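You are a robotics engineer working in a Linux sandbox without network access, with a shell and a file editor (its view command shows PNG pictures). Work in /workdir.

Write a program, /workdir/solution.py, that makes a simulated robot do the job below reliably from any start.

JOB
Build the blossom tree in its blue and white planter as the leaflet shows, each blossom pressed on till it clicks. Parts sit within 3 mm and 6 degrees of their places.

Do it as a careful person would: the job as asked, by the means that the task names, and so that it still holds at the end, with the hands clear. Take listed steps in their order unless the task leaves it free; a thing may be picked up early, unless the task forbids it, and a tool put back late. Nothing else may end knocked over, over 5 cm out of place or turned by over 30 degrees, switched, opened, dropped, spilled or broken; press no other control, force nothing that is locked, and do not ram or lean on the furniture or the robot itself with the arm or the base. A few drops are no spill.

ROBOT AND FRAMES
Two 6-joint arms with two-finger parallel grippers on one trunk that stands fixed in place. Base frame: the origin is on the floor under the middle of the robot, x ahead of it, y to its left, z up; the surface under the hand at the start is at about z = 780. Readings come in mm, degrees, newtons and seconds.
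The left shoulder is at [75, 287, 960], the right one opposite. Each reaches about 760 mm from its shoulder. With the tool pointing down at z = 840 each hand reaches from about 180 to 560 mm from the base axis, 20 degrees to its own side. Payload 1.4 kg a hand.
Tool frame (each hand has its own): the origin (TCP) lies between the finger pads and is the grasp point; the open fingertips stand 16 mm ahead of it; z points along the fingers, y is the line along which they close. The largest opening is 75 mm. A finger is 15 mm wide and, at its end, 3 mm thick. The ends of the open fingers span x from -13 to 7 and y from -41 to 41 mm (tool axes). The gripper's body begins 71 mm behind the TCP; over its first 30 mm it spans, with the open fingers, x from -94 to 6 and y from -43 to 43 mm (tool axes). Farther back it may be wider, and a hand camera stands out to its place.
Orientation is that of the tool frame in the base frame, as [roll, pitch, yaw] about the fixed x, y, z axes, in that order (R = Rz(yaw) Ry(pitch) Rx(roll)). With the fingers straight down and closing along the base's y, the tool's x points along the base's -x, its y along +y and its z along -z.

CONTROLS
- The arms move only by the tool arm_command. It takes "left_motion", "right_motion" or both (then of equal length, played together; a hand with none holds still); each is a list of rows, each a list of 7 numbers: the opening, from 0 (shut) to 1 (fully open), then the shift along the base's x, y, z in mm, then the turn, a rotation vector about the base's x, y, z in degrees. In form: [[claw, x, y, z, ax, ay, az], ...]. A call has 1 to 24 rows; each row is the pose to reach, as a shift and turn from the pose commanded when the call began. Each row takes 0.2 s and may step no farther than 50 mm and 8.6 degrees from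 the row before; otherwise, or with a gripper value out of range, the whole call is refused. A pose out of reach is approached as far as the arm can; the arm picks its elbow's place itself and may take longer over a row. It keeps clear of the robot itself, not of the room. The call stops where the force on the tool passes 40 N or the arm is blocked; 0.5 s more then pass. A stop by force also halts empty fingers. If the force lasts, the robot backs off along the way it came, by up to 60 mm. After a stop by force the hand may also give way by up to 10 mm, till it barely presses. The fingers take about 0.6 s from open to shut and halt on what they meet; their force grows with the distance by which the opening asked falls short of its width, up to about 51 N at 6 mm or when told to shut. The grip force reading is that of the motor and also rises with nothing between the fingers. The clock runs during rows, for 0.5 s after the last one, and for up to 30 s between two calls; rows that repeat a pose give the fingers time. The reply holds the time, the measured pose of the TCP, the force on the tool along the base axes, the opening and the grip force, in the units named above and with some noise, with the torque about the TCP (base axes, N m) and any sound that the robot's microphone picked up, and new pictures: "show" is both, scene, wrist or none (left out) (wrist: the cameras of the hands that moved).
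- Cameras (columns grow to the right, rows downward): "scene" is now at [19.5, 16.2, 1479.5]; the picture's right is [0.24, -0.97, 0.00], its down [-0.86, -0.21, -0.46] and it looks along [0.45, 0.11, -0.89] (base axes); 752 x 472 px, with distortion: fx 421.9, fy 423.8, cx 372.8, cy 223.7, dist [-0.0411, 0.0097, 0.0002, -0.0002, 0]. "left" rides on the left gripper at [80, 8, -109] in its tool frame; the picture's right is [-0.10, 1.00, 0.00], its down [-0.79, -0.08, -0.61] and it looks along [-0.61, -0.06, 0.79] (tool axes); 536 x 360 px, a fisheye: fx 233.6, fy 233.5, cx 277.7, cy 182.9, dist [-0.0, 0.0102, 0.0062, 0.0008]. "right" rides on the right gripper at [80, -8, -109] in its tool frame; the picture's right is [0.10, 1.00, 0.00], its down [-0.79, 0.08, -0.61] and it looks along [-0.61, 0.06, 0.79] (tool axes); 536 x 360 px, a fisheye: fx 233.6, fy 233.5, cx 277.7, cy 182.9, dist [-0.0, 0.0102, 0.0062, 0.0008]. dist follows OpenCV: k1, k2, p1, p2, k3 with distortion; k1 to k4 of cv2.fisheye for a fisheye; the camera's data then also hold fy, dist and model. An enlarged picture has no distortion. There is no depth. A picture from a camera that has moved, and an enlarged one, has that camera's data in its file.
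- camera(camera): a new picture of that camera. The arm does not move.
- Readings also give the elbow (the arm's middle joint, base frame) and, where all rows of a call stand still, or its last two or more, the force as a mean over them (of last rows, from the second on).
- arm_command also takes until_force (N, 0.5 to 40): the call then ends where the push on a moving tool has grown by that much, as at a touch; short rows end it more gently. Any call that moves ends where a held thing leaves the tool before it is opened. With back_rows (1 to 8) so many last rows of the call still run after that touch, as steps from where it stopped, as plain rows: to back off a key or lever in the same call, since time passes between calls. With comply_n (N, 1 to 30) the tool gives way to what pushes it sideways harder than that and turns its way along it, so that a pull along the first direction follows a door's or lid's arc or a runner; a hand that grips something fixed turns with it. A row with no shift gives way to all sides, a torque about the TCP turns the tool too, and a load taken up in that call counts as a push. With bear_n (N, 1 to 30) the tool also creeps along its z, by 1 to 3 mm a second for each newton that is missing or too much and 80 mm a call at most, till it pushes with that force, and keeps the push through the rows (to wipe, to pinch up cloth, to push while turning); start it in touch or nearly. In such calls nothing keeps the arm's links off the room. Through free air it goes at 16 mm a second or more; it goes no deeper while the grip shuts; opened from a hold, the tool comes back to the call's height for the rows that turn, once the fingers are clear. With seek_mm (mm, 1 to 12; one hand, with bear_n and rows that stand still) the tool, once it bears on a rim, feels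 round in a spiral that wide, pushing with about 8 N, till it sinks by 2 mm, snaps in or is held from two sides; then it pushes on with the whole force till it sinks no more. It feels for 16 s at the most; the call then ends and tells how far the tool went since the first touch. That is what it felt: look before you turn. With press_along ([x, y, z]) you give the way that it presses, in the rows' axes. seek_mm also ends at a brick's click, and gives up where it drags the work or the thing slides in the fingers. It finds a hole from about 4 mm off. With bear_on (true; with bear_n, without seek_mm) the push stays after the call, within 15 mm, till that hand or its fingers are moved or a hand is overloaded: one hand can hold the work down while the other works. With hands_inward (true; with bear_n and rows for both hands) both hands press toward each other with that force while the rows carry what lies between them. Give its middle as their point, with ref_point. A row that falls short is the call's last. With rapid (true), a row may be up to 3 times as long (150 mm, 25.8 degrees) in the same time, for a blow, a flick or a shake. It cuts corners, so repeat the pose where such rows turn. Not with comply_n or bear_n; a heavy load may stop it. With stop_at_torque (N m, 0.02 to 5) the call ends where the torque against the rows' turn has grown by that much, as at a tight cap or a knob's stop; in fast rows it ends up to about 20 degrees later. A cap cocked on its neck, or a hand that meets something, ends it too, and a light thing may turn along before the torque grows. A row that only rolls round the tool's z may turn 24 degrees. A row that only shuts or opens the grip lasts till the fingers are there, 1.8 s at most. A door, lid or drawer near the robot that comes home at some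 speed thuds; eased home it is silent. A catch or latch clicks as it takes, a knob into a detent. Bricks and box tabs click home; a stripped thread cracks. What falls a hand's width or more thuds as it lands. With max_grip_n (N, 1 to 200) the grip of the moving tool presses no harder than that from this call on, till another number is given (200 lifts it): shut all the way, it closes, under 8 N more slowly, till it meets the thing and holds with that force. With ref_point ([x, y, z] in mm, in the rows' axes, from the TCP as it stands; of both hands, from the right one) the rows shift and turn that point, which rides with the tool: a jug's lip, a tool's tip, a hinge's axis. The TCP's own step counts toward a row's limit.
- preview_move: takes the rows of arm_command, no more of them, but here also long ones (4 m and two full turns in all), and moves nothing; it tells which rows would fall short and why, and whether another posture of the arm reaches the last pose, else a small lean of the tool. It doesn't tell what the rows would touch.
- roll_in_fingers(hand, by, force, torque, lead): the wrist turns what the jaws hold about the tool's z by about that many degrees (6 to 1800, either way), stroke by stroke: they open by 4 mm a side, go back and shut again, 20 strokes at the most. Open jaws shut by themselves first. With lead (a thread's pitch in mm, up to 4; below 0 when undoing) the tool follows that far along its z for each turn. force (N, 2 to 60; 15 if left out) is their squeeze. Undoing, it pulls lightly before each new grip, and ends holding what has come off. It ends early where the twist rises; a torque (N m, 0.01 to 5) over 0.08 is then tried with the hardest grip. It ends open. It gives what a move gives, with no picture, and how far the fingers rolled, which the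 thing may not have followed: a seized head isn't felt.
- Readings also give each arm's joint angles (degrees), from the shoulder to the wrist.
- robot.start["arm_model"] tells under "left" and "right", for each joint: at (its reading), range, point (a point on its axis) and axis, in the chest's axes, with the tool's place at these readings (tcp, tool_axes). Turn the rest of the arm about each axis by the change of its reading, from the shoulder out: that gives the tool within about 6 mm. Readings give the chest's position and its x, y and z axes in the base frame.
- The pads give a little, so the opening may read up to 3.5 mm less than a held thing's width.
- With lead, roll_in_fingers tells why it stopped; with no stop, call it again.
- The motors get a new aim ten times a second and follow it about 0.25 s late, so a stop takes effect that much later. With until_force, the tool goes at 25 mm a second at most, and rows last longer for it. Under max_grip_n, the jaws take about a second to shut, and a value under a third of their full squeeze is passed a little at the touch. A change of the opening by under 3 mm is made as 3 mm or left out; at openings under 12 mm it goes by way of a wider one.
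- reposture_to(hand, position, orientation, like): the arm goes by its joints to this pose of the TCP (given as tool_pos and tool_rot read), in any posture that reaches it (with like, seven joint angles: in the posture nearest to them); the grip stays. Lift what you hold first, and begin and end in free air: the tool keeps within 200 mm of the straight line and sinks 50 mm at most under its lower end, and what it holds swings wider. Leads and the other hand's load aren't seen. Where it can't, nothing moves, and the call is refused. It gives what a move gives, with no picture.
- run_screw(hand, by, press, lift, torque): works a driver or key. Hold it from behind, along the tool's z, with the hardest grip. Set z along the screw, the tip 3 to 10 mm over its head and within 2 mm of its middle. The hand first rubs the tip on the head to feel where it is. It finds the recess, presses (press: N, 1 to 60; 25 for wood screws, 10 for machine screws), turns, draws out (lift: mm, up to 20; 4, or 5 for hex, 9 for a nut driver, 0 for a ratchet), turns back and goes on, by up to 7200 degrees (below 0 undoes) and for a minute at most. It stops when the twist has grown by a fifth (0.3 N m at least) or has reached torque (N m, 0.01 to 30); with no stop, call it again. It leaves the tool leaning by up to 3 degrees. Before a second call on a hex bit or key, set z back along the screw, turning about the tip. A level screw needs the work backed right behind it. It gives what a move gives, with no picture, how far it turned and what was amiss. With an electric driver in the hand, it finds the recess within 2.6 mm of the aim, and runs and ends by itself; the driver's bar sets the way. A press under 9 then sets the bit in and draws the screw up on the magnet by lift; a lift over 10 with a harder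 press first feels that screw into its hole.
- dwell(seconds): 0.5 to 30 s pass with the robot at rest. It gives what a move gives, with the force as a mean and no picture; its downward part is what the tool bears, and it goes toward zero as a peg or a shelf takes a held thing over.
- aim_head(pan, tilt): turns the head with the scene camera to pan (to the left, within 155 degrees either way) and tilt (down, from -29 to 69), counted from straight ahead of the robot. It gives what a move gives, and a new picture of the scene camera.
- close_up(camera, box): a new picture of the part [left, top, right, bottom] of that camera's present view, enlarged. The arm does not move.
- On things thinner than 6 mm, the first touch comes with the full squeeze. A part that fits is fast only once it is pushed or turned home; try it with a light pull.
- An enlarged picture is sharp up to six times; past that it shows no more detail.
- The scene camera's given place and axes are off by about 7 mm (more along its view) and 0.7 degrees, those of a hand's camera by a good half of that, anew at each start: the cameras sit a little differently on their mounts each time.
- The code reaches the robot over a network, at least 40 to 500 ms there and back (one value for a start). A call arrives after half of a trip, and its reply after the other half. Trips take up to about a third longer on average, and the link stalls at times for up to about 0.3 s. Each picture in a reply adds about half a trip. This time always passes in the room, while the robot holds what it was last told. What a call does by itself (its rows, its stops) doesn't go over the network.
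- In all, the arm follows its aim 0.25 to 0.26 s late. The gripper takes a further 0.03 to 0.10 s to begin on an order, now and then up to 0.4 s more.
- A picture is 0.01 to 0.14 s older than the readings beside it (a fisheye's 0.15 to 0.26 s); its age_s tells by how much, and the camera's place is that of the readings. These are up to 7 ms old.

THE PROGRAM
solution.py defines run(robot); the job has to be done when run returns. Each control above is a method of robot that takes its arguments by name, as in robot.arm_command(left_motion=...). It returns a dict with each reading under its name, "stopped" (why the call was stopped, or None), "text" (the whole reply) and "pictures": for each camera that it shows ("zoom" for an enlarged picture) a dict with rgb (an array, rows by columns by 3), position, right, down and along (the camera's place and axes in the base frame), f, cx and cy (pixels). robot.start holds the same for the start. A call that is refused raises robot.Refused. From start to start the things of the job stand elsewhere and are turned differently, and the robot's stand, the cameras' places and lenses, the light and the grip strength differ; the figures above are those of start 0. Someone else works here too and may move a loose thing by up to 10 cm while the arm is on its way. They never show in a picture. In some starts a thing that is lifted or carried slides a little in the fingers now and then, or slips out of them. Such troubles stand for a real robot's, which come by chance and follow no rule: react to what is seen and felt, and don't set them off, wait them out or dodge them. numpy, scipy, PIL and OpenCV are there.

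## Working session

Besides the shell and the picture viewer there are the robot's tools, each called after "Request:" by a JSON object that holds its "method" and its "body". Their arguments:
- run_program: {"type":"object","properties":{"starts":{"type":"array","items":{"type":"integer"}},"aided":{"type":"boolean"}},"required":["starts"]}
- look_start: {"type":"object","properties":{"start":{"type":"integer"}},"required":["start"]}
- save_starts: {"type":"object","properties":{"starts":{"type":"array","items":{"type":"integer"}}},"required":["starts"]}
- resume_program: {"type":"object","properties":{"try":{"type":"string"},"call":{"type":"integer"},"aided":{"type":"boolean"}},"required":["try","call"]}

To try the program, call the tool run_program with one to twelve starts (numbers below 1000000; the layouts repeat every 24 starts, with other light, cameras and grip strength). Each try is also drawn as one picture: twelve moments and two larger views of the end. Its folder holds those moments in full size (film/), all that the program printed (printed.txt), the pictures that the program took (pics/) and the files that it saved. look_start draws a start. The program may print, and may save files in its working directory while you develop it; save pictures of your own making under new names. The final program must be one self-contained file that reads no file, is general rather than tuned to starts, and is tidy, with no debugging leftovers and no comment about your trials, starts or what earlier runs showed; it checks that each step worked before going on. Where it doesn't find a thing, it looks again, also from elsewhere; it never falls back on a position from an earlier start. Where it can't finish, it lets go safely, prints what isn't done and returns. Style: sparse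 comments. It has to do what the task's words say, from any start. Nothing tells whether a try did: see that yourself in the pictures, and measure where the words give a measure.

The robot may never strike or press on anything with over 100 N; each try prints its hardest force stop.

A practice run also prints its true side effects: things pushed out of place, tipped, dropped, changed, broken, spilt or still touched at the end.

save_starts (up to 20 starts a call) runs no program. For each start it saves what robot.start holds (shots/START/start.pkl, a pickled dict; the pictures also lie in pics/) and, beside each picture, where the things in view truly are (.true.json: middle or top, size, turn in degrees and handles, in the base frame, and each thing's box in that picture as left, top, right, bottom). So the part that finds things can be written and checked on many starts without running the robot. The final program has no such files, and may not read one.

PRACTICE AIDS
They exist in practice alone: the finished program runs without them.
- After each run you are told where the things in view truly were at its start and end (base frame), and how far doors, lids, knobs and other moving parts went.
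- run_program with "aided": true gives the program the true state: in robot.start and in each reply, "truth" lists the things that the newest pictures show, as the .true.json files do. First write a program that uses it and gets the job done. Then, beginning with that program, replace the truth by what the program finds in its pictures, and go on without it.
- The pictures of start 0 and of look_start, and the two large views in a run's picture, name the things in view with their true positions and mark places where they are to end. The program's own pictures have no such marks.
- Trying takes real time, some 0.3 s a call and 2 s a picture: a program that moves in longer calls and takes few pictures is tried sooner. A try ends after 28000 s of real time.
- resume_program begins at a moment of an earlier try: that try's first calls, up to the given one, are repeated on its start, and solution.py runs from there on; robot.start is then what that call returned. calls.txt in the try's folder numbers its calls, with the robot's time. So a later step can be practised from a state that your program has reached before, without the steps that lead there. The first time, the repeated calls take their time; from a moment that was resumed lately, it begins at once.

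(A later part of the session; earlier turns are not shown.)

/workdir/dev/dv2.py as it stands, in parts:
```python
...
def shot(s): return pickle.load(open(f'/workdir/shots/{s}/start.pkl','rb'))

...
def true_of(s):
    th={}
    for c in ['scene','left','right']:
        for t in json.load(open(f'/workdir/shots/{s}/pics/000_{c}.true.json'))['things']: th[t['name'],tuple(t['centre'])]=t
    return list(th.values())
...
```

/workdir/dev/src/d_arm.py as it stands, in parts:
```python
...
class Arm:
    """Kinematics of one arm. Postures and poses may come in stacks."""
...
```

```bash
cd /workdir/dev; cat src/g_plan.py src/h_find.py src/i_job.py
```

```text
# ---------------------------------------------------------------- choosing grips and ways

HOVER = 65.0
GAPE = 16.0
CLUTTER = TABLE + 80


class Grip:
    """A tool pose in a part's frame, the part's width there and how much less good it is than the best."""

    def __init__(self, pose, width, cost):
        self.pose, self.width, self.cost = pose, width, cost


def gripper_points(opening):
    return np.vstack([FINGERS[0].skin + Y * opening / 2, FINGERS[1].skin - Y * opening / 2, PALM.skin])


def grips_across(point, axis, width, spins, tilts, cost=0.0, depth=6.0):
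    """Grips whose jaws close square to the axis; at tilt 0 the fingers point against it."""
    axis = unit(vec(*axis))
    grips = []
    for closing in about(axis, spins) @ square_to(axis):
        for pointing in about(closing, tilts) @ -axis:
            pose = frame(np.stack([np.cross(closing, pointing), closing, pointing], 1), point)
            grips.append(Grip(pose @ shift(2, 0, -depth), width, cost))
    return grips


def grips_on_limb(nodes, index, part, spins, tilts, cost=0.0):
    a, b = np.array(nodes[index]), np.array(nodes[index + 1])
    node = a + part * (b - a)
    return grips_across(node[:3], (b - a)[:3], 2 * node[3], spins, tilts, cost)


@functools.cache
def grips_of(shape):
    """The grips on a part in which the jaws touch nothing else of it."""
    round_about, steep, square = np.arange(0, 360, 15), np.arange(-70, 71, 10), np.r_[-140:-39:10, 40:141:10]
    if shape is PLATE:
        grips = grips_across(STONE + 24 * UP, UP, 26, round_about, steep)
    elif shape is TRUNK:
        grips = (grips_on_limb(STEM, 3, 0.6, [90, 270], np.arange(-90, 91, 10), 0.2)
                 + grips_on_limb(STEM, 2, 0.55, round_about, np.arange(-90, 91, 10))
                 + grips_on_limb(STEM, 1, 0.5, round_about, np.arange(-90, 91, 10)))
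    elif shape is ENVELOPE:
        grips = (grips_across((0, 0, 46), UP, 5, [90, 270], steep)
                 + grips_across((0, 0, 47), UP, 28, [0, 180], steep, 0.1))
    elif shape is BLOSSOM:
        grips = grips_across((0, 0, 15.5), UP, 31, np.arange(0, 360, 36), np.arange(-60, 61, 5), depth=8)
    else:
        nodes = LONG_LIMB if shape is LONG else SHORT_LIMB
        grips = (grips_across((0, 0, 9), UP, 14.5, round_about, steep, depth=10)
                 + grips_on_limb(nodes, 0, 0.4 if shape is LONG else 0.7, round_about, square))
    way_in = np.array([backed(np.eye(4), distance) for distance in (0, 10, 20, 35)])
    return [g for g in grips if shape.distance(apply(g.pose, gripper_points(g.width + 6)), 5) > 1
            and shape.distance(apply(g.pose @ way_in, gripper_points(g.width + GAPE)).reshape(-1, 3), 5) > 3]


def strain(hand, poses):
    """How awkward it is to hold the tool at these poses; inf where it cannot be done."""
    q = hand.posture(poses)
    room = hand.arm.room(q)
    sight = np.degrees(np.arcsin(rotate(poses[..., :3, :3], unit(hand.camera.nominal[:3, 3]))[..., 2]))
    cost = ramp(room, 16, 3) + ramp(sight, 30, 0) + ramp(sight, 32, 100) + ((q[..., 4] - 90) / 70) ** 2 + (q[..., 5] / 200) ** 2
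    return np.where(room > 3, cost, np.inf)


def backed(pose, distance):
    return pose @ shift(0, 0, -distance)


class Plan:
    def __init__(self, hand, grip, opening, target):
        self.hand, self.grip, self.opening, self.target = hand, grip, opening, target


class Planner:
    def __init__(self, rig):
        self.rig = rig

    def swept(self, hand, q, opening, load=None):
        """Points of the gripper, and of its load (shape, pose in the hand), at each posture."""
        points = gripper_points(opening)
        if load:
            points = np.vstack([points, apply(load[1], load[0].skin)])
        return apply(hand.reached(q), points)

    def clearance(self, hand, q, points, obstacles, far):
        links = hand.arm.links(q)
        limbs = [apply(links[:, i + 1], body.shape.skin).reshape(-1, 3) for i, body in enumerate(hand.limbs)]
        points = np.vstack([points.reshape(-1, 3)] + limbs)
        for body in obstacles:
            near = points[norm(points - body.middle) < body.shape.radius + max(far, 0)]
            far = body.shape.distance(apply(inv(body.pose), near), far)
        return far

    def crowding(self, hand, pose, lift, opening, obstacles):
        """How tight it is for the gripper to come to the pose and to rise from it; inf where it would touch."""
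        q = hand.posture(np.array([pose, backed(pose, 15), backed(pose, 35), moved(pose, lift * UP)]))
        points = self.swept(hand, q, opening)
        fingers, palm = points[..., :-len(PALM.skin), 2].min(), points[..., -len(PALM.skin):, 2].min()
        if fingers < TABLE + 1.5 or palm < TABLE + 18:
            return np.inf
        free = self.clearance(hand, q, points, obstacles, 14)
        return np.inf if free < 2 else 1.5 * ramp(free, 14, 2) ** 2 + 0.4 * ramp(palm, CLUTTER, TABLE + 18)

    def choose(self, part, targets, depth, hands=None):
        """The best hand and grip that take the part from where it is to one of the target poses, or None."""
        grips, options = grips_of(part.shape), []
        poses = np.array([g.pose for g in grips])
        lift = depth + 25

        def effort(hand, at):
            near = np.isfinite(strain(hand, backed(at, 40))) & np.isfinite(strain(hand, moved(at, lift * UP)))
            return np.where(near, strain(hand, at), np.inf)

        for hand in hands or self.rig.hands:
            cost = effort(hand, part.pose @ poses) + [g.cost for g in grips]
            usable = np.nonzero(np.isfinite(cost))[0]
            if len(usable):
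                cost = cost[usable] + effort(hand, targets[:, None] @ poses[usable])
                options += [(cost[t, g], hand, grips[usable[g]], t) for t, g in np.argwhere(np.isfinite(cost))]
        others = [thing for thing in self.rig.things if thing is not part]
        best, plan, taking = np.inf, None, {}
        for cost, hand, grip, t in sorted(options, key=lambda option: option[0])[:3000]:
            if cost >= best:
                break
            opening = grip.width + GAPE
            if (hand, grip) not in taking:
                taking[hand, grip] = self.crowding(hand, part.pose @ grip.pose, lift, opening, others)
            cost += taking[hand, grip]
            if cost < best:
                cost += self.crowding(hand, targets[t] @ grip.pose, lift, grip.width + 12, others)
            if cost < best:
                best, plan = cost, Plan(hand, grip, opening, t)
        if plan:
            plan.cost = best
        return plan

    def route(self, hand, goal):
        """Postures that lead to the goal, clear of the known things and above the unknown ones."""
        held = hand.held
        load = held and (held.shape, held.local)
        obstacles = [t for t in self.rig.things if t is not held]
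        obstacles += [body for other in self.rig.hands if other is not hand for body in other.bodies]
        opening = max(hand.width, hand.opening)
        ends = np.array([hand.q, goal])
        places = hand.reached(ends)[:, :3, 3]
        tight = [self.clearance(hand, q[None], self.swept(hand, q[None], opening, load), obstacles, 25) for q in ends]
        chance = np.random.default_rng(0)

        def clear(a, b):
            q = np.linspace(a, b, int(np.abs(b - a).max() / 2.5) + 2)[1:]
            away = norm(hand.reached(q)[:, None, :3, 3] - places)
            need = np.minimum((0.6 * np.array(tight) + 0.1 * away).min(1), 20)
            points = self.swept(hand, q, opening, load)
            if (points[..., 2].min(1) < np.minimum(CLUTTER, TABLE + away.min(1) * 0.8)).any():
                return False
            return all(self.clearance(hand, q[i:i + 3], points[i:i + 3], obstacles, 20) >= need[i:i + 3].min()
                       for i in range(0, len(q), 3))

        for attempt in range(150):
            rise = np.minimum(chance.uniform(0.5, 1.5, (2, 1)) * 2 * attempt, 35) * vec(0, -1, 0.2, 0.4, 0, 0)
            vias = ends + rise + chance.normal(0, min(attempt / 3, 15), (2, 6)) * (attempt > 8)
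            way = [hand.q, *vias[:2 * (attempt > 0)], goal]
            if (attempt == 0 or hand.arm.room(vias).min() > 0) and all(map(clear, way, way[1:])):
                return way[1:]
        raise Trouble(f'there is no free way for the {hand.side} arm')


# ---------------------------------------------------------------- finding things

GOOD = 0.62
LOOKOUTS = [(10, 60), (40, 57), (-25, 57), (5, 69)]
ON_RACK = {TRUNK: (-20, 55), ENVELOPE: (100, 55), LONG: (-30, -45), SHORT: (35, -45)}
BLOB_AREA = {PLANTER: (1200, 14000), PLATE: (1500, 16000), TRUNK: (500, 7000), ENVELOPE: (200, 2200),
             LONG: (150, 2200), SHORT: (150, 2000), BLOSSOM: (90, 3000)}


@functools.cache
def ways_to_lie(shape):
    """Poses in which the part rests on a level at z = 0, other than upright."""
    if shape is PLANTER:
        return []
    if shape is BLOSSOM:
        turns = [about(Y, -55), about(Y, 180)]
    else:
        i = np.arange(1500) + 0.5
        down = about(UP, 137.5 * i) @ X * np.sqrt(1 - (1 - i / 750) ** 2)[:, None] + (1 - i / 750)[:, None] * UP
        height = ((shape.points - shape.skin.mean(0)) @ down.T).max(0)
        lowest = height <= np.where(down @ down.T > 0.9, height, np.inf).min(1)
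        down = down[lowest & (down[:, 2] > -0.9) & (height < 2.5 * height.min() + 8)]
        turns = [about(unit(np.cross(d, -UP)), np.degrees(np.arccos(-d[2]))) for d in down]
    return [frame(R, (0, 0, -(shape.points @ R[2]).min())) for R in turns]


def cover(view, bodies):
    mask = np.zeros(view.rgb.shape[:2], np.uint8)
    for body in bodies:
        local = apply(inv(view.pose) @ body.pose, body.shape.points)
        for piece in np.split(local, body.shape.first[1:-1]):
            if piece[:, 2].min() > 15:
                cv2.fillConvexPoly(mask, cv2.convexHull(view.pixels(piece).round().astype(np.int32)), 1)
    return cv2.dilate(mask, np.ones((5, 5), np.uint8)) > 0


def best_fit(view, thing, pose, scene, reach, maps):
    """Slides the thing on its level, up to reach mm from the pose, to where it suits the picture best."""
    trial = Body(pose, shape=thing.shape)
    middle = trial.middle
    miss, score = find_shift(view, [trial], scene, reach * view.scale(middle), maps)
    return score, moved(pose, view.on_level(view.project(middle) + miss, middle[2]) - middle)


class Finder:
    def __init__(self, rig):
        self.rig, self.belief = rig, rig.belief

    def spots(self, view, thing):
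        """Rays' points on the work area with the thing's colour that no known thing explains."""
        shape, rig = thing.shape, self.rig
        colour = shape.colours[0]
        known = [t for t in rig.scene if t is not thing and (t.shape.colours[0] in (colour, 'white', 'black') or not t.name)]
        mask = ((likeness(view.rgb, colour) > 0.4) & ~cover(view, known)).astype(np.uint8)
        count, labels = cv2.connectedComponents(cv2.dilate(mask, np.ones((3, 3), np.uint8)))
        found = []
        for label in range(1, count):
            uv = np.argwhere((labels == label) & (mask > 0))[:, ::-1]
            point = view.on_level(uv.mean(0), TABLE + (70 if shape is TRUNK else 20))
            area, (least, most) = len(uv) / view.scale(point) ** 2, BLOB_AREA[shape]
            if least < area < most and 130 < point[0] < 720 and abs(point[1]) < 620:
                found.append(point)
        return found

    def guesses(self, view, thing, point, rests, step):
        """Scores and poses of the thing near the point, best first."""
        shape, maps, found = thing.shape, {}, []
        scene = [body for hand in self.rig.hands for body in hand.bodies]
        for rest in rests:
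            round_about = shape is BLOSSOM and abs(rest[2, 2]) > 0.9
            for yaw in np.arange(0, 72 if round_about else 360, step):
                pose = spin(yaw) @ rest
                middle = apply(pose, shape.middle)
                pose = moved(pose, view.on_level(view.project(point), middle[2]) - middle)
                found.append(best_fit(view, thing, pose, scene, 12 + 0.4 * shape.radius, maps))
        return sorted(found, key=lambda item: -item[0])

    def settle(self, thing, pose):
        """Puts the thing into the belief afresh, resting at about this pose."""
        upright = tilt_of(pose) < 1
        height = 0.3 if upright and thing.shape in (PLANTER, PLATE) else 4
        lean = 0.3 if upright and thing.shape in (PLANTER, PLATE, BLOSSOM) else 2 if upright else 10
        thing.parent, thing.local = None, pose
        self.belief.add(thing, [12, 12, height, lean, lean, 8])

    def identify(self, view, thing, point, rests):
        saved, trials = self.belief.save(), []
        guesses = self.guesses(view, thing, point, rests, 12)
        for pose in [pose for score, pose in guesses[:4] if score > max(0.2, 0.8 * guesses[0][0])]:
            self.settle(thing, pose)
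            support = self.belief.fit([view], [thing], self.rig.scene).get(thing, 0)
            if support >= GOOD:
                trials.append((support + find_shift(view, [thing], self.rig.scene, 1)[1], self.belief.save()))
            self.belief.restore(saved)
        if trials:
            self.belief.restore(max(trials, key=lambda trial: trial[0])[1])
        return bool(trials)

    def turn_planter(self, view, planter):
        """The rim looks the same both ways round; the dark hole and slot tell which end is which."""
        marks = np.vstack([HOLE + box((-3, -3, 0), (3, 3, 0)), SLOT + box((-9, -1, 0), (9, 1, 0))]) + SOIL * UP
        light = [view.sample(view.project(apply(planter.pose @ spin(a), marks))[None])[0, :8].mean() for a in (0, 180)]
        if light[1] < light[0]:
            self.settle(planter, planter.pose @ spin(180))
            self.belief.fit([view], [planter], self.rig.scene)
        return min(light) < 0.9 * max(light)

    def locate(self, thing, camera, whole):
        """Looks for a thing in a camera's whole picture, enlarging each likely spot."""
        rig, shape = self.rig, thing.shape
        if thing.slot is None:
            self.belief.add(thing, [1] * 6)
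        level = TABLE + (RACK_TOP if shape in ON_RACK else BOARD_TOP / 2 if shape is BLOSSOM else 0)
        rests = [shift(0, 0, level)] + [moved(rest, (TABLE + 2) * UP) for rest in ways_to_lie(shape)]
        spots = [(self.guesses(whole, thing, point, rests, 24)[0][0], point) for point in self.spots(whole, thing)]
        if thing in rig.things:
            spots = [(score - norm(point - thing.middle) / 600, point) for score, point in spots]
        for _, point in sorted(spots, key=lambda spot: -spot[0])[:4]:
            view = rig.zoom(camera, point, 1.2 * shape.radius + 25)
            if view and self.identify(view, thing, point, rests) and (shape is not PLANTER or self.turn_planter(view, thing)):
                if thing not in rig.things:
                    rig.things.append(thing)
                return True
        return False

    def locate_stand(self, view):
        """The leaflet's stand, from the outline of its sheet."""
        stand, maps = Body(shape=STAND, name='leaflet'), {}
        poses = [frame(about(UP, yaw), (x, y, TABLE)) for yaw in (-97, -90, -83)
                 for x in range(280, 581, 60) for y in range(-660, -399, 65)]
        score, pose = max((best_fit(view, stand, pose, self.rig.scene, 50, maps) for pose in poses), key=lambda f: f[0])
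        score, stand.local = best_fit(view, stand, pose, self.rig.scene, 15, maps)
        if score > 0.25:
            self.rig.things.append(stand)
        return score


# ---------------------------------------------------------------- the job

class Seat:
    """A place on a base part, and how deep the part that goes there is sunk into it."""

    def __init__(self, base, at, depth, mouth):
        self.base, self.local, self.depth, self.mouth = base, frame(p=at), depth, vec(0, 0, mouth)

    @property
    def pose(self):
        return self.base.pose @ self.local


class Job:
    def __init__(self, robot):
        self.rig = Rig(robot)
        self.belief, self.planner, self.finder = self.rig.belief, Planner(self.rig), Finder(self.rig)

    def survey(self):
        rig, finder = self.rig, self.finder
        for hand in rig.hands:
            rig.swing(hand, hand.q - (0, 14, 0, 0, 0, 0), PARK)
            rig.look([hand.camera], hand.pose[:3, 3], 65, hand.fingers)
        say('stand', finder.locate_stand(rig.aim_head(-40, 52)))
        whole = rig.aim_head(*LOOKOUTS[0])
        self.planter, self.plate, self.trunk, self.envelope, self.long, self.short = (
            Body(shape=shape, name=name) for shape, name in (
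                (PLANTER, 'planter'), (PLATE, 'moss plate'), (TRUNK, 'tree trunk'), (ENVELOPE, 'lucky envelope'),
                (LONG, 'long branch'), (SHORT, 'short branch')))
        self.blossoms = [Body(shape=BLOSSOM, name='blossom') for _ in range(6)]
        for thing in [self.planter, self.plate, self.trunk] + self.blossoms:
            say('found', thing.name, finder.locate(thing, rig.head, whole))
        rack = frame(about(UP, yaw_of(self.trunk.pose)), self.trunk.pose[:3, 3]) @ shift(20, -55, -RACK_TOP)
        rig.things.append(Body(rack, shape=RACK, name='rack'))
        racked = [self.envelope, self.long, self.short]
        for thing in racked:
            finder.settle(thing, rack @ shift(*ON_RACK[thing.shape], RACK_TOP))
            rig.things.append(thing)
        rig.look([rig.head], apply(rack, (10, 0, 60)), 140, racked + [self.trunk])

    def travel(self, hand, q):
        self.rig.swing(hand, *self.planner.route(hand, q))

    def watch(self, hand, point, radius):
        """Looks at what lies around the point, also with the head where the arm leaves it a view."""
        rig = self.rig
        things = [t for t in rig.things if t.slot and norm(t.middle - point) < 1.5 * radius + t.shape.radius]
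        spots = np.vstack([apply(t.pose, t.shape.skin[::8]) for t in things])
        spots = spots[norm(spots - point) < 45]
        cameras = [hand.camera] + [rig.head] * int(len(spots) and rig.head.lens.hidden(spots, hand.bodies).mean() < 0.6)
        return rig.look(cameras, point, radius, things + ([] if hand.held else hand.fingers))

    def take(self, part, plan, lift):
        rig, hand = self.rig, plan.hand

        def grasp():
            return part.pose @ plan.grip.pose

        hand.opening = plan.opening
        self.travel(hand, hand.posture(backed(grasp(), HOVER)))
        self.watch(hand, part.middle, part.shape.radius + 50)
        rig.slide(hand, backed(grasp(), 22))
        self.watch(hand, part.middle, part.shape.radius + 30)
        rig.slide(hand, grasp(), pace=5)
        say('grasp err', gap(hand.pose, grasp()))
        rig.jaws(hand, 0, max_grip_n=30)
        say('width', hand.width, plan.grip.width)
        self.belief.attach(part, hand.tool)
        self.belief.loosen(part, [1.5, 1.5, 1, 3, 3, 3])
        hand.held = part
        self.watch(hand, part.middle, part.shape.radius + 25)
        rig.slide(hand, moved(hand.pose, lift * UP), pace=6)
        say('lifted', hand.force, hand.width)
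        self.belief.loosen(part, [0.7, 0.7, 0.7, 2, 2, 2])
        self.watch(hand, part.middle, part.shape.radius + 25)

    def put(self, hand, seat, yaw):
        rig, part = self.rig, hand.held

        def above(height):
            return moved(seat.pose @ spin(yaw), height * UP) @ inv(part.local)

        def miss():
            tip = apply(part.pose, -seat.depth * UP + seat.mouth)
            return tip - apply(seat.pose, seat.mouth)

        def look():
            return self.watch(hand, (part.middle + seat.pose[:3, 3]) / 2, max(part.shape.radius + 25, 60))

        self.travel(hand, hand.posture(above(seat.depth + 30)))
        self.belief.loosen(part, [0.3, 0.3, 0.3, 0.5, 0.5, 0.5])
        look()
        for _ in range(6):
            rig.slide(hand, above(seat.depth + 4), pace=4)
            a = miss()
            look()
            say('hover', a, miss(), gap(part.pose, seat.pose @ spin(yaw))[3:], np.sqrt(np.diag(self.belief.doubt(part, seat.base, seat.pose[:3, 3]))), hand.tool.errors[6:])
            if norm(miss()[:2]) < 1.0:
                break
            rig.slide(hand, above(seat.depth + 10), pace=4)
        for height in np.linspace(seat.depth - 3, 0, 3):
            rig.slide(hand, above(height), pace=2)
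            say('down', round(height, 1), gap(part.pose, seat.pose @ spin(yaw)), hand.force)
        look()
        say('seen', gap(part.pose, seat.pose @ spin(yaw)))
        q = hand.q
        for force in self.forces:
            rows = hand.arm.twists(q, seat.pose[:3, 3])[:3] / np.radians(1) / 1000
            lead = np.degrees(rows.T @ (-force * UP) / STIFFNESS)
            rig.heard = ''
            rig.play(hand, [q + lead + LAG * np.clip(lead, -1, 1) * 0.7] * 3)
            say('press', force, gap(part.pose, seat.pose @ spin(yaw)), hand.force, hand.q - q)
            if 'click' in rig.heard or gap(part.pose, seat.pose)[2] < -8:
                break
        rig.play(hand, [hand.q] * 3)
        self.belief.loosen(part, [0.7, 0.7, 0.7, 2, 2, 2])
        self.belief.loosen(seat.base, [0.5, 0.5, 0.3, 0.5, 0.5, 0.5])
        look()
        say('seen', gap(part.pose, seat.pose @ spin(yaw)))
        self.belief.attach(part, seat.base)
        hand.held = None
        rig.jaws(hand, hand.width + 14)
        rig.slide(hand, backed(hand.pose, 45))
        self.belief.loosen(part, [0.5, 0.5, 0.5, 1, 1, 1])
        self.watch(hand, part.middle, part.shape.radius + 60)
        say('left', part.local[:3, 3], turn_of(part.local[:3, :3]))

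    def fit_part(self, part, seat, lift=0):
        yaws = np.arange(0, 360, 12) if part.shape is BLOSSOM else np.zeros(1)
        plan = self.planner.choose(part, seat.pose @ spin(yaws), seat.depth)
        say('PLAN', part.name, plan.hand.side, plan.cost, plan.grip.width, plan.grip.pose[:3, 3], plan.grip.pose[:3, 2])
        for hand in self.rig.hands:
            if hand is not plan.hand and np.abs(hand.q - PARK).max() > 5:
                self.travel(hand, PARK)
        self.take(part, plan, lift + 25)
        self.put(plan.hand, seat, yaws[plan.target])
```

```bash
cd /workdir/dev; cat src/z_dev.py x2.py dv2.py ov.py u7.py mk2.sh
```

```text
# ---- development only
import pickle, os, time
from PIL import Image
np.set_printoptions(precision=2, suppress=True, linewidth=200)
DOWN = np.diag([-1., 1, -1])
class Dev:
    n = 0; log = []; pics = {}; robot = None; looks = 0; truth = {}; t = 0; out = None
def say(*a):
    if Dev.out is None: Dev.out = open('dev.txt', 'w')
    print(f'[{Dev.n}]', *a, file=Dev.out, flush=True)
import io, glob, json
G = globals()
def freeze(obj, path, robot=None):
    named = {id(v): k for k, v in G.items() if isinstance(v, (Shape, type)) and not k.startswith('_') and getattr(v, '__module__', __name__) == __name__}
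    named.update({id(f): i for i, f in enumerate(FINGERS)})
    class P(pickle.Pickler):
        def persistent_id(self, o):
            if id(o) in named: return ('g', named[id(o)])
            if o is Dev.robot and o is not None: return ('robot',)
            if isinstance(o, np.ndarray) and o.ndim == 3 and o.dtype == np.float32 and o.size > 1e5: return ('pic', Dev.pics.get(float(o[::37, ::41].sum(dtype=np.float64))), o.shape)
    with open(path, 'wb') as f: P(f).dump(obj)
def thaw(path, robot=None):
    files = sorted(glob.glob(os.path.dirname(path) + '/pics/*.png'))
    seen = {}
    class U(pickle.Unpickler):
        def persistent_load(self, k):
            if k[0] == 'g': return FINGERS[k[1]] if isinstance(k[1], int) else G[k[1]]
            if k[0] == 'robot': return robot
            if robot is None and k[1] is not None:
                for f in files[max(0, k[1] - 3):k[1] + 4] + files[::-1]:
                    a = np.array(Image.open(f).convert('RGB')).astype(np.float32)
                    if float(a[::37, ::41].sum(dtype=np.float64)) == keys[k[1]]: return a
            return np.zeros(k[2], np.float32)
    keys = {v: k for k, v in pickle.load(open(os.path.dirname(path) + '/pics.pkl', 'rb')).items()}
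    return U(open(path, 'rb')).load()
def note_pictures(r):
    for p in (r.get('pictures') or {}).values():
        Dev.pics.setdefault(float(np.asarray(p['rgb'], np.float32)[::37, ::41].sum(dtype=np.float64)), len(Dev.pics))
        pickle.dump(Dev.pics, open('pics.pkl', 'wb'))
_init = Rig.__init__
def init(self, robot):
    Dev.robot = robot; note_pictures(robot.start); Dev.truth = robot.start.get('truth'); _init(self, robot)
Rig.__init__ = init
def draw(view, things, scene, gamma=.8):
    im = np.ascontiguousarray((255 * (view.rgb / 255) ** gamma).astype(np.uint8))
    for t in things:
        e = Edges(view, t, scene, 1.5)
        if not e.count: continue
        m, w = e.match(.7)
        for p, ww in zip(e.uv, w):
            cv2.circle(im, tuple((p * 16).round().astype(int)), 14, (0, 255, 255) if ww > .15 else (255, 0, 255), -1, cv2.LINE_AA, 4)
    return im
_call, _fit, _follow = Rig.call, Belief.fit, Rig.follow
def call(self, name, **kw):
    r = _call(self, name, **kw); Dev.n += 1; note_pictures(r)
    if r.get('truth'):
        Dev.truth = r['truth']
    Dev.log.append(dict(n=Dev.n, call=name, kw=kw, **{k: v for k, v in r.items() if k != 'pictures'}))
    for l in r['text'].split('\n'):
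        if any(w in l.lower() for w in ('sound', 'click', 'thud', 'crack', 'seek', 'felt')): say('HEARD', l)
    if r['stopped']: say('STOP', r['stopped'])
    return r
def fit(self, views, things, scene):
    before = {t: t.local for t in things}; t0 = time.process_time()
    freeze((self, views, things, scene), f'F{Dev.looks+1:03d}.pk')
    r = _fit(self, views, things, scene); Dev.looks += 1
    say(f'look{Dev.looks} {time.process_time()-t0:.1f}s', ' '.join(f'{t.name}:{s:.2f}' + ('' if t.slot is None else '(%.1f,%.1f)' % tuple(norm(gap(t.local, before[t]).reshape(2, 3)))) for t, s in r.items()))
    for i, v in enumerate(views):
        im = draw(v, things, scene); cv2.putText(im, f'{Dev.looks} c{Dev.n}', (3, 16), 0, .6, (255, 0, 255), 2)
        Image.fromarray(im).save(f'L{Dev.looks:03d}_{i}.jpg', quality=88)
    return r
def follow(self, hand, path):
    q0 = hand.q; _follow(self, hand, path)
    Dev.log[-1]['move'] = (hand.side, q0, path[-1], hand.q, hand.aim, hand.sense, hand.bias, hand.held and hand.held.name)
Rig.call, Belief.fit, Rig.follow = call, fit, follow
def dump(): pickle.dump(Dev.log, open('log.pkl', 'wb'))
NAMES = {'planter': PLANTER, 'moss plate': PLATE, 'tree trunk': TRUNK, 'lucky envelope': ENVELOPE, 'long branch': LONG, 'short branch': SHORT, 'blossom': BLOSSOM, 'branch rack': RACK, 'blossom tree leaflet': STAND}
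def compare(rig, only=None):
    T = Dev.truth['things'] if isinstance(Dev.truth, dict) else Dev.truth or []
    o = []
    for b in only or rig.things:
        c = [t for t in T if NAMES.get(t['name']) is b.shape]
        if not c: continue
        t = min(c, key=lambda t: norm(b.middle - t['centre'])); dy = wrap(yaw_of(b.pose) - t['yaw'])
        if b.shape is BLOSSOM: dy = (dy + 36) % 72 - 36
        o.append('%s(%.0f,%.0f,%.0f|%.0f,%.0f/%d)' % (b.name[:5], *(b.middle - t['centre']), dy, tilt_of(b.pose), t['tilt']))
    return ' '.join(o)
def from_truth(rig):
    out = {}
    for t in Dev.truth['things'] if isinstance(Dev.truth, dict) else Dev.truth:
        s = NAMES.get(t['name'])
        if s is None: continue
        T = frame(about(UP, t['yaw']), t['centre']) @ frame(p=-s.middle)
        b = Body(T, None, s, t['name']); rig.things.append(b); out.setdefault(t['name'], []).append(b)
        if s in (RACK, STAND): continue
        flat = s in (PLANTER, PLATE, BLOSSOM)
        if flat: b.local[2, 3] = 788 if 785 < T[2, 3] < 792 else 780
        rig.belief.add(b, [8, 8, .3, .3, .3, 3] if flat else [8, 8, 1, 2, 2, 3])
    return out
def run(robot):
    try: main(robot)
    finally: dump()
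def mark(job, *more):
    freeze((job, more), f'C{Dev.n:03d}.pk'); say('CHECKPOINT', Dev.n)
def main(robot):
    job = Job(robot); rig = job.rig
    for h in rig.hands:
        rig.swing(h, PARK)
        rig.look([h.camera], h.pose[:3, 3], 65, h.fingers)
    v = rig.aim_head(10, 60); T = from_truth(rig)
    P, M, K, E, LB, SB = [T[n][0] for n in ('planter', 'moss plate', 'tree trunk', 'lucky envelope', 'long branch', 'short branch')]; B = T['blossom']
    live = [t for t in rig.things if t.slot]
    rig.look([rig.head], (P.middle + M.middle) / 2, 130, live)
    rig.look([rig.head], np.mean([b.middle for b in B], 0), 130, live)
    rig.look([rig.head], np.mean([b.middle for b in (K, E, LB, SB)], 0), 130, live)
    job.forces = [3, 6, 10, 15]
    job.fit_part(M, Seat(P, SOIL * UP, RIM - SOIL, RIM - SOIL)); mark(job, T)
    job.forces = [3, 6, 10, 15, 20, 25]
    job.fit_part(K, Seat(P, HOLE + (SOIL + MOSS) * UP, TRUNK_PEG, 0), TRUNK_PEG); mark(job, T)
import glob,json,pickle,os,sys,time
from PIL import Image
HERE='/workdir/dev/'
for _f in sorted(glob.glob(HERE+'src/[a-z]_*.py')):
    if not os.path.basename(_f)[0] in os.environ.get('SKIP',''): exec(compile(open(_f).read(),_f,'exec'))
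np.set_printoptions(precision=2,suppress=True,linewidth=170)
def shot(s): return pickle.load(open(f'/workdir/shots/{s}/start.pkl','rb'))

def rundir(n): return sorted(glob.glob(f'/workdir/runs/{n:03d}_*'))[0]
def look_of(run,n): return thaw(f'{rundir(run)}/F{n:03d}.pk')
def log_of(run): return pickle.load(open(rundir(run)+'/log.pkl','rb'))
def sheet(ims,cols,scale=1):
    if scale!=1: ims=[cv2.resize(i,None,fx=scale,fy=scale,interpolation=cv2.INTER_AREA) for i in ims]
    h=max(i.shape[0] for i in ims);w=max(i.shape[1] for i in ims)
    ims=[np.pad(i,((0,h-i.shape[0]),(0,w-i.shape[1]),(0,0))) for i in ims]
    while len(ims)%cols: ims.append(ims[0]*0)
    Image.fromarray(np.vstack([np.hstack(ims[i:i+cols]) for i in range(0,len(ims),cols)])).save(HERE+'m.png')
Belief.fit=_fit
Dev.out=sys.stdout
def true_of(s):
    th={}
    for c in ['scene','left','right']:
        for t in json.load(open(f'/workdir/shots/{s}/pics/000_{c}.true.json'))['things']: th[t['name'],tuple(t['centre'])]=t
    return list(th.values())
def wire(im,v,b,col=(255,0,255)):
    for a,c in zip(b.shape.first,b.shape.first[1:]):
        P=apply(b.pose,b.shape.points[a:c]); 
        for i,j in {tuple(sorted((s[k],s[k-1]))) for s in ConvexHull(P).simplices for k in range(3)}:
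            cv2.polylines(im,[v.project(np.linspace(P[i],P[j],12)).astype(np.int32)],False,col,1)
    return im
def pic_of(f):
    c=json.load(open(f[:-4]+'.json')); c['rgb']=np.array(Image.open(f).convert('RGB')); return c
import sys,glob,numpy as np,cv2
from PIL import Image
run=sorted(glob.glob(f'/workdir/runs/{int(sys.argv[1]):03d}_*'))[0]; cols=int(sys.argv[2]); sc=float(sys.argv[3])
fs=[]
for a in sys.argv[4:]:
    if a[0]=='p': fs+=sorted(glob.glob(f'{run}/pics/{int(a[1:]):03d}_*.png'))
    elif a[0]=='f': fs+=[sorted(glob.glob(f'{run}/film/*'))[int(a[1:])]]
    else:
        n,*i=a.split('_'); fs+=sorted(glob.glob(f'{run}/L{int(n):03d}_{i[0] if i else "*"}.jpg'))
ims=[np.array(Image.open(f).convert('RGB')) for f in fs]
if os:=__import__('os').environ.get('SQ'): ims=[i[:,(i.shape[1]-min(536,i.shape[1]))//2:][:,:536] for i in ims]
ims=[cv2.resize(i,None,fx=sc,fy=sc,interpolation=cv2.INTER_AREA) for i in ims]
h=max(i.shape[0] for i in ims);w=max(i.shape[1] for i in ims)
ims=[np.pad(i,((0,h-i.shape[0]),(0,w-i.shape[1]),(0,0))) for i in ims]
while len(ims)%cols: ims.append(ims[0]*0)
Image.fromarray(np.vstack([np.hstack(ims[i:i+cols]) for i in range(0,len(ims),cols)])).save('/workdir/dev/m.png')
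from dv2 import *
job,(T,)=thaw(rundir(18)+'/C040.pk'); rig=job.rig; P,K=T['planter'][0],T['tree trunk'][0]
rig.things.remove(T['moss plate'][0])
seat=Seat(P,HOLE+51*UP,28,0); G=grips_of(TRUNK); poses=np.array([g.pose for g in G]); h=rig.hands[0]
a=strain(h,K.pose@poses); b=strain(h,seat.pose@poses); c=strain(h,moved(seat.pose@poses,53*UP)); d=strain(h,moved(K.pose@poses,53*UP))
print(np.isfinite(a).sum(),np.isfinite(b).sum(),np.isfinite(c).sum(),np.isfinite(d).sum())
for i in np.nonzero(np.isfinite(a+b))[0]: print(round(G[i].width),poses[i][:3,2],h.posture(K.pose@poses[i]).round(),h.posture(seat.pose@poses[i]).round(),np.r_[a[i],b[i],c[i],d[i]])
for w in (13.2,17.2,21.2): print(w,[(g.pose[:3,2].round(1).tolist(),g.pose[:3,1].round(1).tolist()) for g in G if abs(g.width-w)<.1 and g.pose[1,2]>.3][:14])
#!/bin/bash
# mk2.sh [experiment.py] : dev build ; mk2.sh final : clean build
cd /workdir/dev
if [ "$1" = final ]; then cat src/[a-y]_*.py > ../solution.py; else cat src/[a-z]_*.py $1 > ../solution.py; fi
python3 -m py_compile ../solution.py
```

View /workdir/start0/pics/000_scene.png

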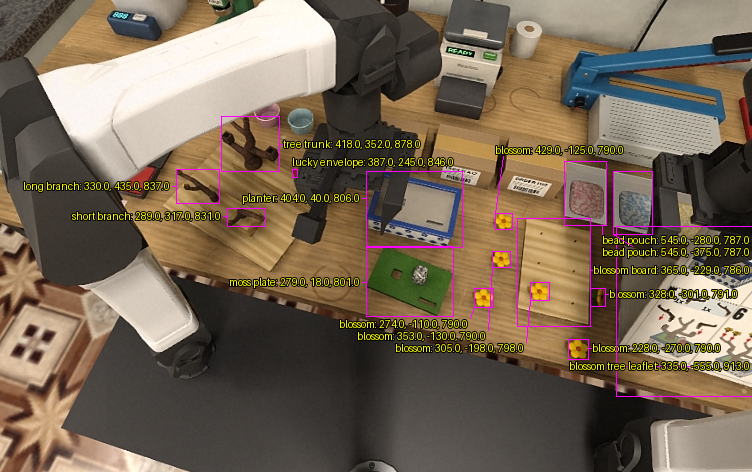

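View /workdir/dev/leaf.png

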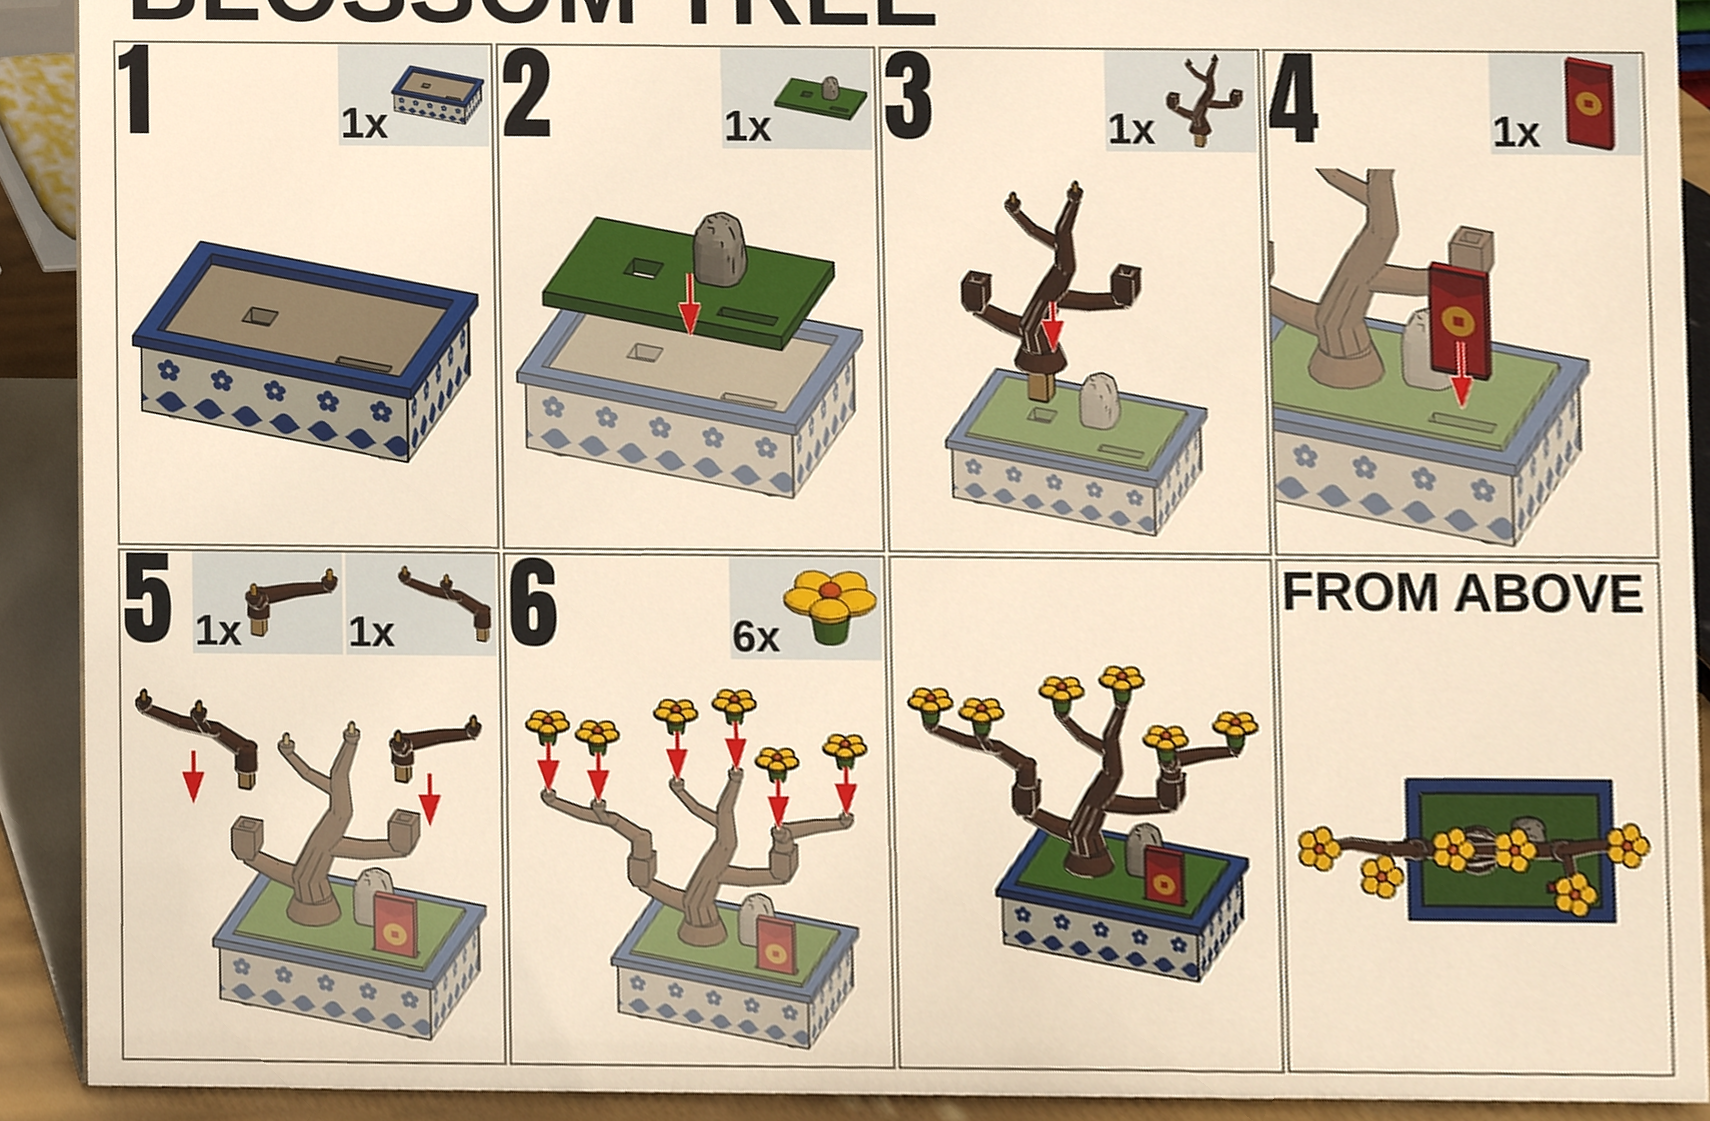

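```bash
cd /workdir/dev; cat > u8.py <<'EOF'
from dv2 import *
for s in range(24):
    T=true_of(s); o=f'{s:2d} '
    for n,k in (('planter','P'),('moss plate','M'),('tree trunk','K'),('branch rack','R')):
        t=[t for t in T if t['name']==n]
        o+=(f"{k}({t[0]['centre'][0]:.0f},{t[0]['centre'][1]:.0f}|{t[0]['yaw']:.0f}) " if t else k+'? ')
    print(o)
s=shot(1); m=s['arm_model']['left']; print(np.array(m['range'])); a=Arm(s,'left'); print(a.points,a.axes,a.at,a.home)
EOF
python3 u8.py; sed -n 1,60p ../runs/018_*/dev.txt | cut -c1-200
```

```text
 0 P(404,40|-91) M(279,18|-99) K(418,352|-106) R? 
 1 P(525,1|-96) M(379,59|-73) K(499,330|-102) R(443,330|-102) 
 2 P(406,18|-92) M(267,43|-111) K(374,339|-90) R(319,329|-90) 
 3 P(560,-8|-96) M(424,-25|-85) K(601,343|-91) R? 
 4 P(410,-30|-101) M(284,-44|-92) K(412,249|-85) R(358,234|-85) 
 5 P(412,16|73) M(268,-32|-81) K(427,325|-100) R(371,323|-100) 
 6 P(422,-23|-87) M(285,-72|-98) K(403,331|-96) R(347,326|-96) 
 7 P(519,-6|-95) M(382,-15|-80) K(514,324|-82) R(461,306|-82) 
 8 P(455,-21|-100) M(317,-61|-96) K(475,308|-99) R(419,306|-99) 
 9 P(410,-26|-97) M(284,19|-91) K(431,313|-101) R(375,312|-101) 
10 P(445,62|94) M(325,113|88) K(477,347|-91) R(422,337|-91) 
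11 P(532,93|-90) M(403,120|-103) K(498,365|-101) R(442,364|-101) 
12 P(399,-81|96) M(263,-50|-90) K(440,311|-75) R(389,287|-75) 
13 P(473,12|-88) M(357,77|-85) K(484,351|-89) R(429,339|-89) 
14 P(418,101|-89) M(274,146|5) K(402,479|-101) R? 
15 P(483,108|88) M(464,-52|170) K(548,388|-86) R(494,374|-86) 
16 P(467,-56|-87) M(330,-40|-90) K(447,256|-84) R(393,240|-84) 
17 P(403,-40|-91) M(293,-55|-90) K(413,313|-84) R(360,297|-84) 
18 P(468,-121|-78) M(330,-73|-86) K(473,295|-82) R(420,276|-82) 
19 P(417,-13|-94) M(289,-33|-99) K(383,309|-86) R? 
20 P(402,34|-84) M(281,73|-91) K(426,450|-82) R? 
21 P(509,-3|-90) M(392,-49|-90) K(493,255|-96) R(437,249|-96) 
22 P(405,97|-67) M(253,13|79) K(402,385|-85) R(348,369|-85) 
23 P(507,18|-98) M(377,13|-91) K(500,374|-96) R(444,369|-96) 
[[-148.  173.]
 [ -88.  118.]
 [   0.    0.]
 [   2.  175.]
 [ -88.   88.]
 [   2.  178.]
 [-118.  118.]]
[[  59.78  300.02  919.  ]
 [  77.58  290.83  959.9 ]
 [ 115.19  271.45 1220.5 ]
 [ 337.14  157.13 1256.1 ]
 [ 372.74  138.85 1182.4 ]
 [ 337.64  156.54 1146.8 ]] [[ 0.    0.   -1.  ]
 [ 0.46  0.89  0.  ]
 [ 0.46  0.89  0.  ]
 [ 0.46  0.89  0.  ]
 [ 0.89 -0.46  0.01]
 [-0.    0.01  1.  ]] [27.28  9.22 86.42 83.97 89.46 26.68] [[  -1.      0.01    0.    293.94]
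 [   0.01    1.     -0.01  155.42]
 [  -0.     -0.01   -1.   1015.8 ]
 [   0.      0.      0.      1.  ]]
[2] look1 0.1s finger:1.00 finger:0.00
[4] look2 0.0s finger:0.63 finger:0.63
[6] look3 0.2s planter:0.97(4.3,0.5) moss plate:0.97(3.8,0.6) lucky envelope:1.00(2.8,0.6) blossom:1.00(3.4,0.3) blossom:0.91(5.2,0.2) blossom:0.97(3.2,0.4)
[7] look4 0.2s planter:0.96(1.2,0.2) blossom:1.00(1.0,0.1) blossom:0.90(3.6,0.2) blossom:0.92(1.7,0.2) blossom:0.91(0.9,0.1) blossom:0.97(1.0,0.1) blossom:0.93(4.2,0.6)
[8] look5 0.1s moss plate:1.00(0.8,0.1) tree trunk:0.99(1.8,0.9) lucky envelope:1.00(0.7,0.2) long branch:0.96(2.1,3.0) short branch:0.97(1.9,1.8)
[8] PLAN moss plate right 0.48138772655547596 26 [17.17  5.3  28.2 ] [-0.25  0.43 -0.87]
[11] look6 0.6s planter:0.96(1.7,0.2) moss plate:0.00(1.7,0.2) lucky envelope:1.00(1.1,0.2) short branch:0.90(0.9,0.2) blossom:0.00(2.1,0.2) finger:0.72 finger:0.49 blossom:1.00(2.3,0.2)
[14] look7 0.3s planter:0.85(0.4,0.1) moss plate:0.00(0.7,0.1) lucky envelope:1.00(1.9,0.5) finger:0.54 finger:0.00 blossom:1.00(0.7,0.1)
[15] grasp err [-1.71  0.16  0.11 -0.1  -0.08 -0.18]
[16] width 0.0 26
[18] look8 0.2s planter:0.79(0.1,0.0) moss plate:0.00(3.3,0.3)
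[19] lifted [ 0.  -0.5 -2.1] 0.0
[21] look9 0.2s planter:0.75(0.1,0.0) moss plate:0.00(0.4,0.0) blossom:1.00(0.2,0.0)
[24] look10 0.3s planter:0.98(2.2,0.2) moss plate:0.00(2.3,0.8) blossom:0.91(2.4,0.1)
[27] look11 0.3s planter:0.99(0.4,0.0) moss plate:0.00(0.2,0.1) blossom:0.91(0.4,0.0)
[27] hover [0.69 0.71 4.6 ] [ 0.58 -0.44  5.56] [ 0.05 -0.32 -0.12] [2.18 2.01 1.38] [ 0.27 -0.28 -0.04  0.52  0.22  0.55]
[28] down 6.0 [ 1.4  -0.05  6.85  0.09 -0.4  -0.14] [-0.4  0.6  1.5]
[29] down 3.0 [ 1.58 -0.1   3.73  0.09 -0.4  -0.16] [0.2 0.2 1.5]
[30] down 0.0 [-1.79  2.47 -0.07  0.05  0.07  0.4 ] [ 0.4 -0.1  1.7]
[32] look12 0.3s planter:0.99(0.1,0.0) moss plate:0.00(0.1,0.0) blossom:0.92(0.1,0.0)
[32] seen [-0.5  -0.91 -0.24 -0.12  0.15 -0.01]
[33] press 3 [-6.29 -4.48 -8.75 -0.86  1.55 -0.07] [0.4 0.3 3.9] [-0.03  0.46  0.59  0.56 -0.09  0.1 ]
[36] look13 0.3s planter:0.94(0.3,0.0) moss plate:0.00(0.0,0.0) blossom:0.92(0.2,0.0)
[36] seen [-6.04 -4.37 -7.88 -0.88  1.46 -0.04]
[40] look14 0.5s planter:0.99(0.2,0.1) moss plate:0.00(0.2,0.0) lucky envelope:0.85(1.0,0.7) blossom:0.89(0.1,0.0) finger:0.85 finger:0.43
[40] left [ 5.08 -5.78 35.18] [-1.35 -1.07 -0.05]
[40] CHECKPOINT 40
```

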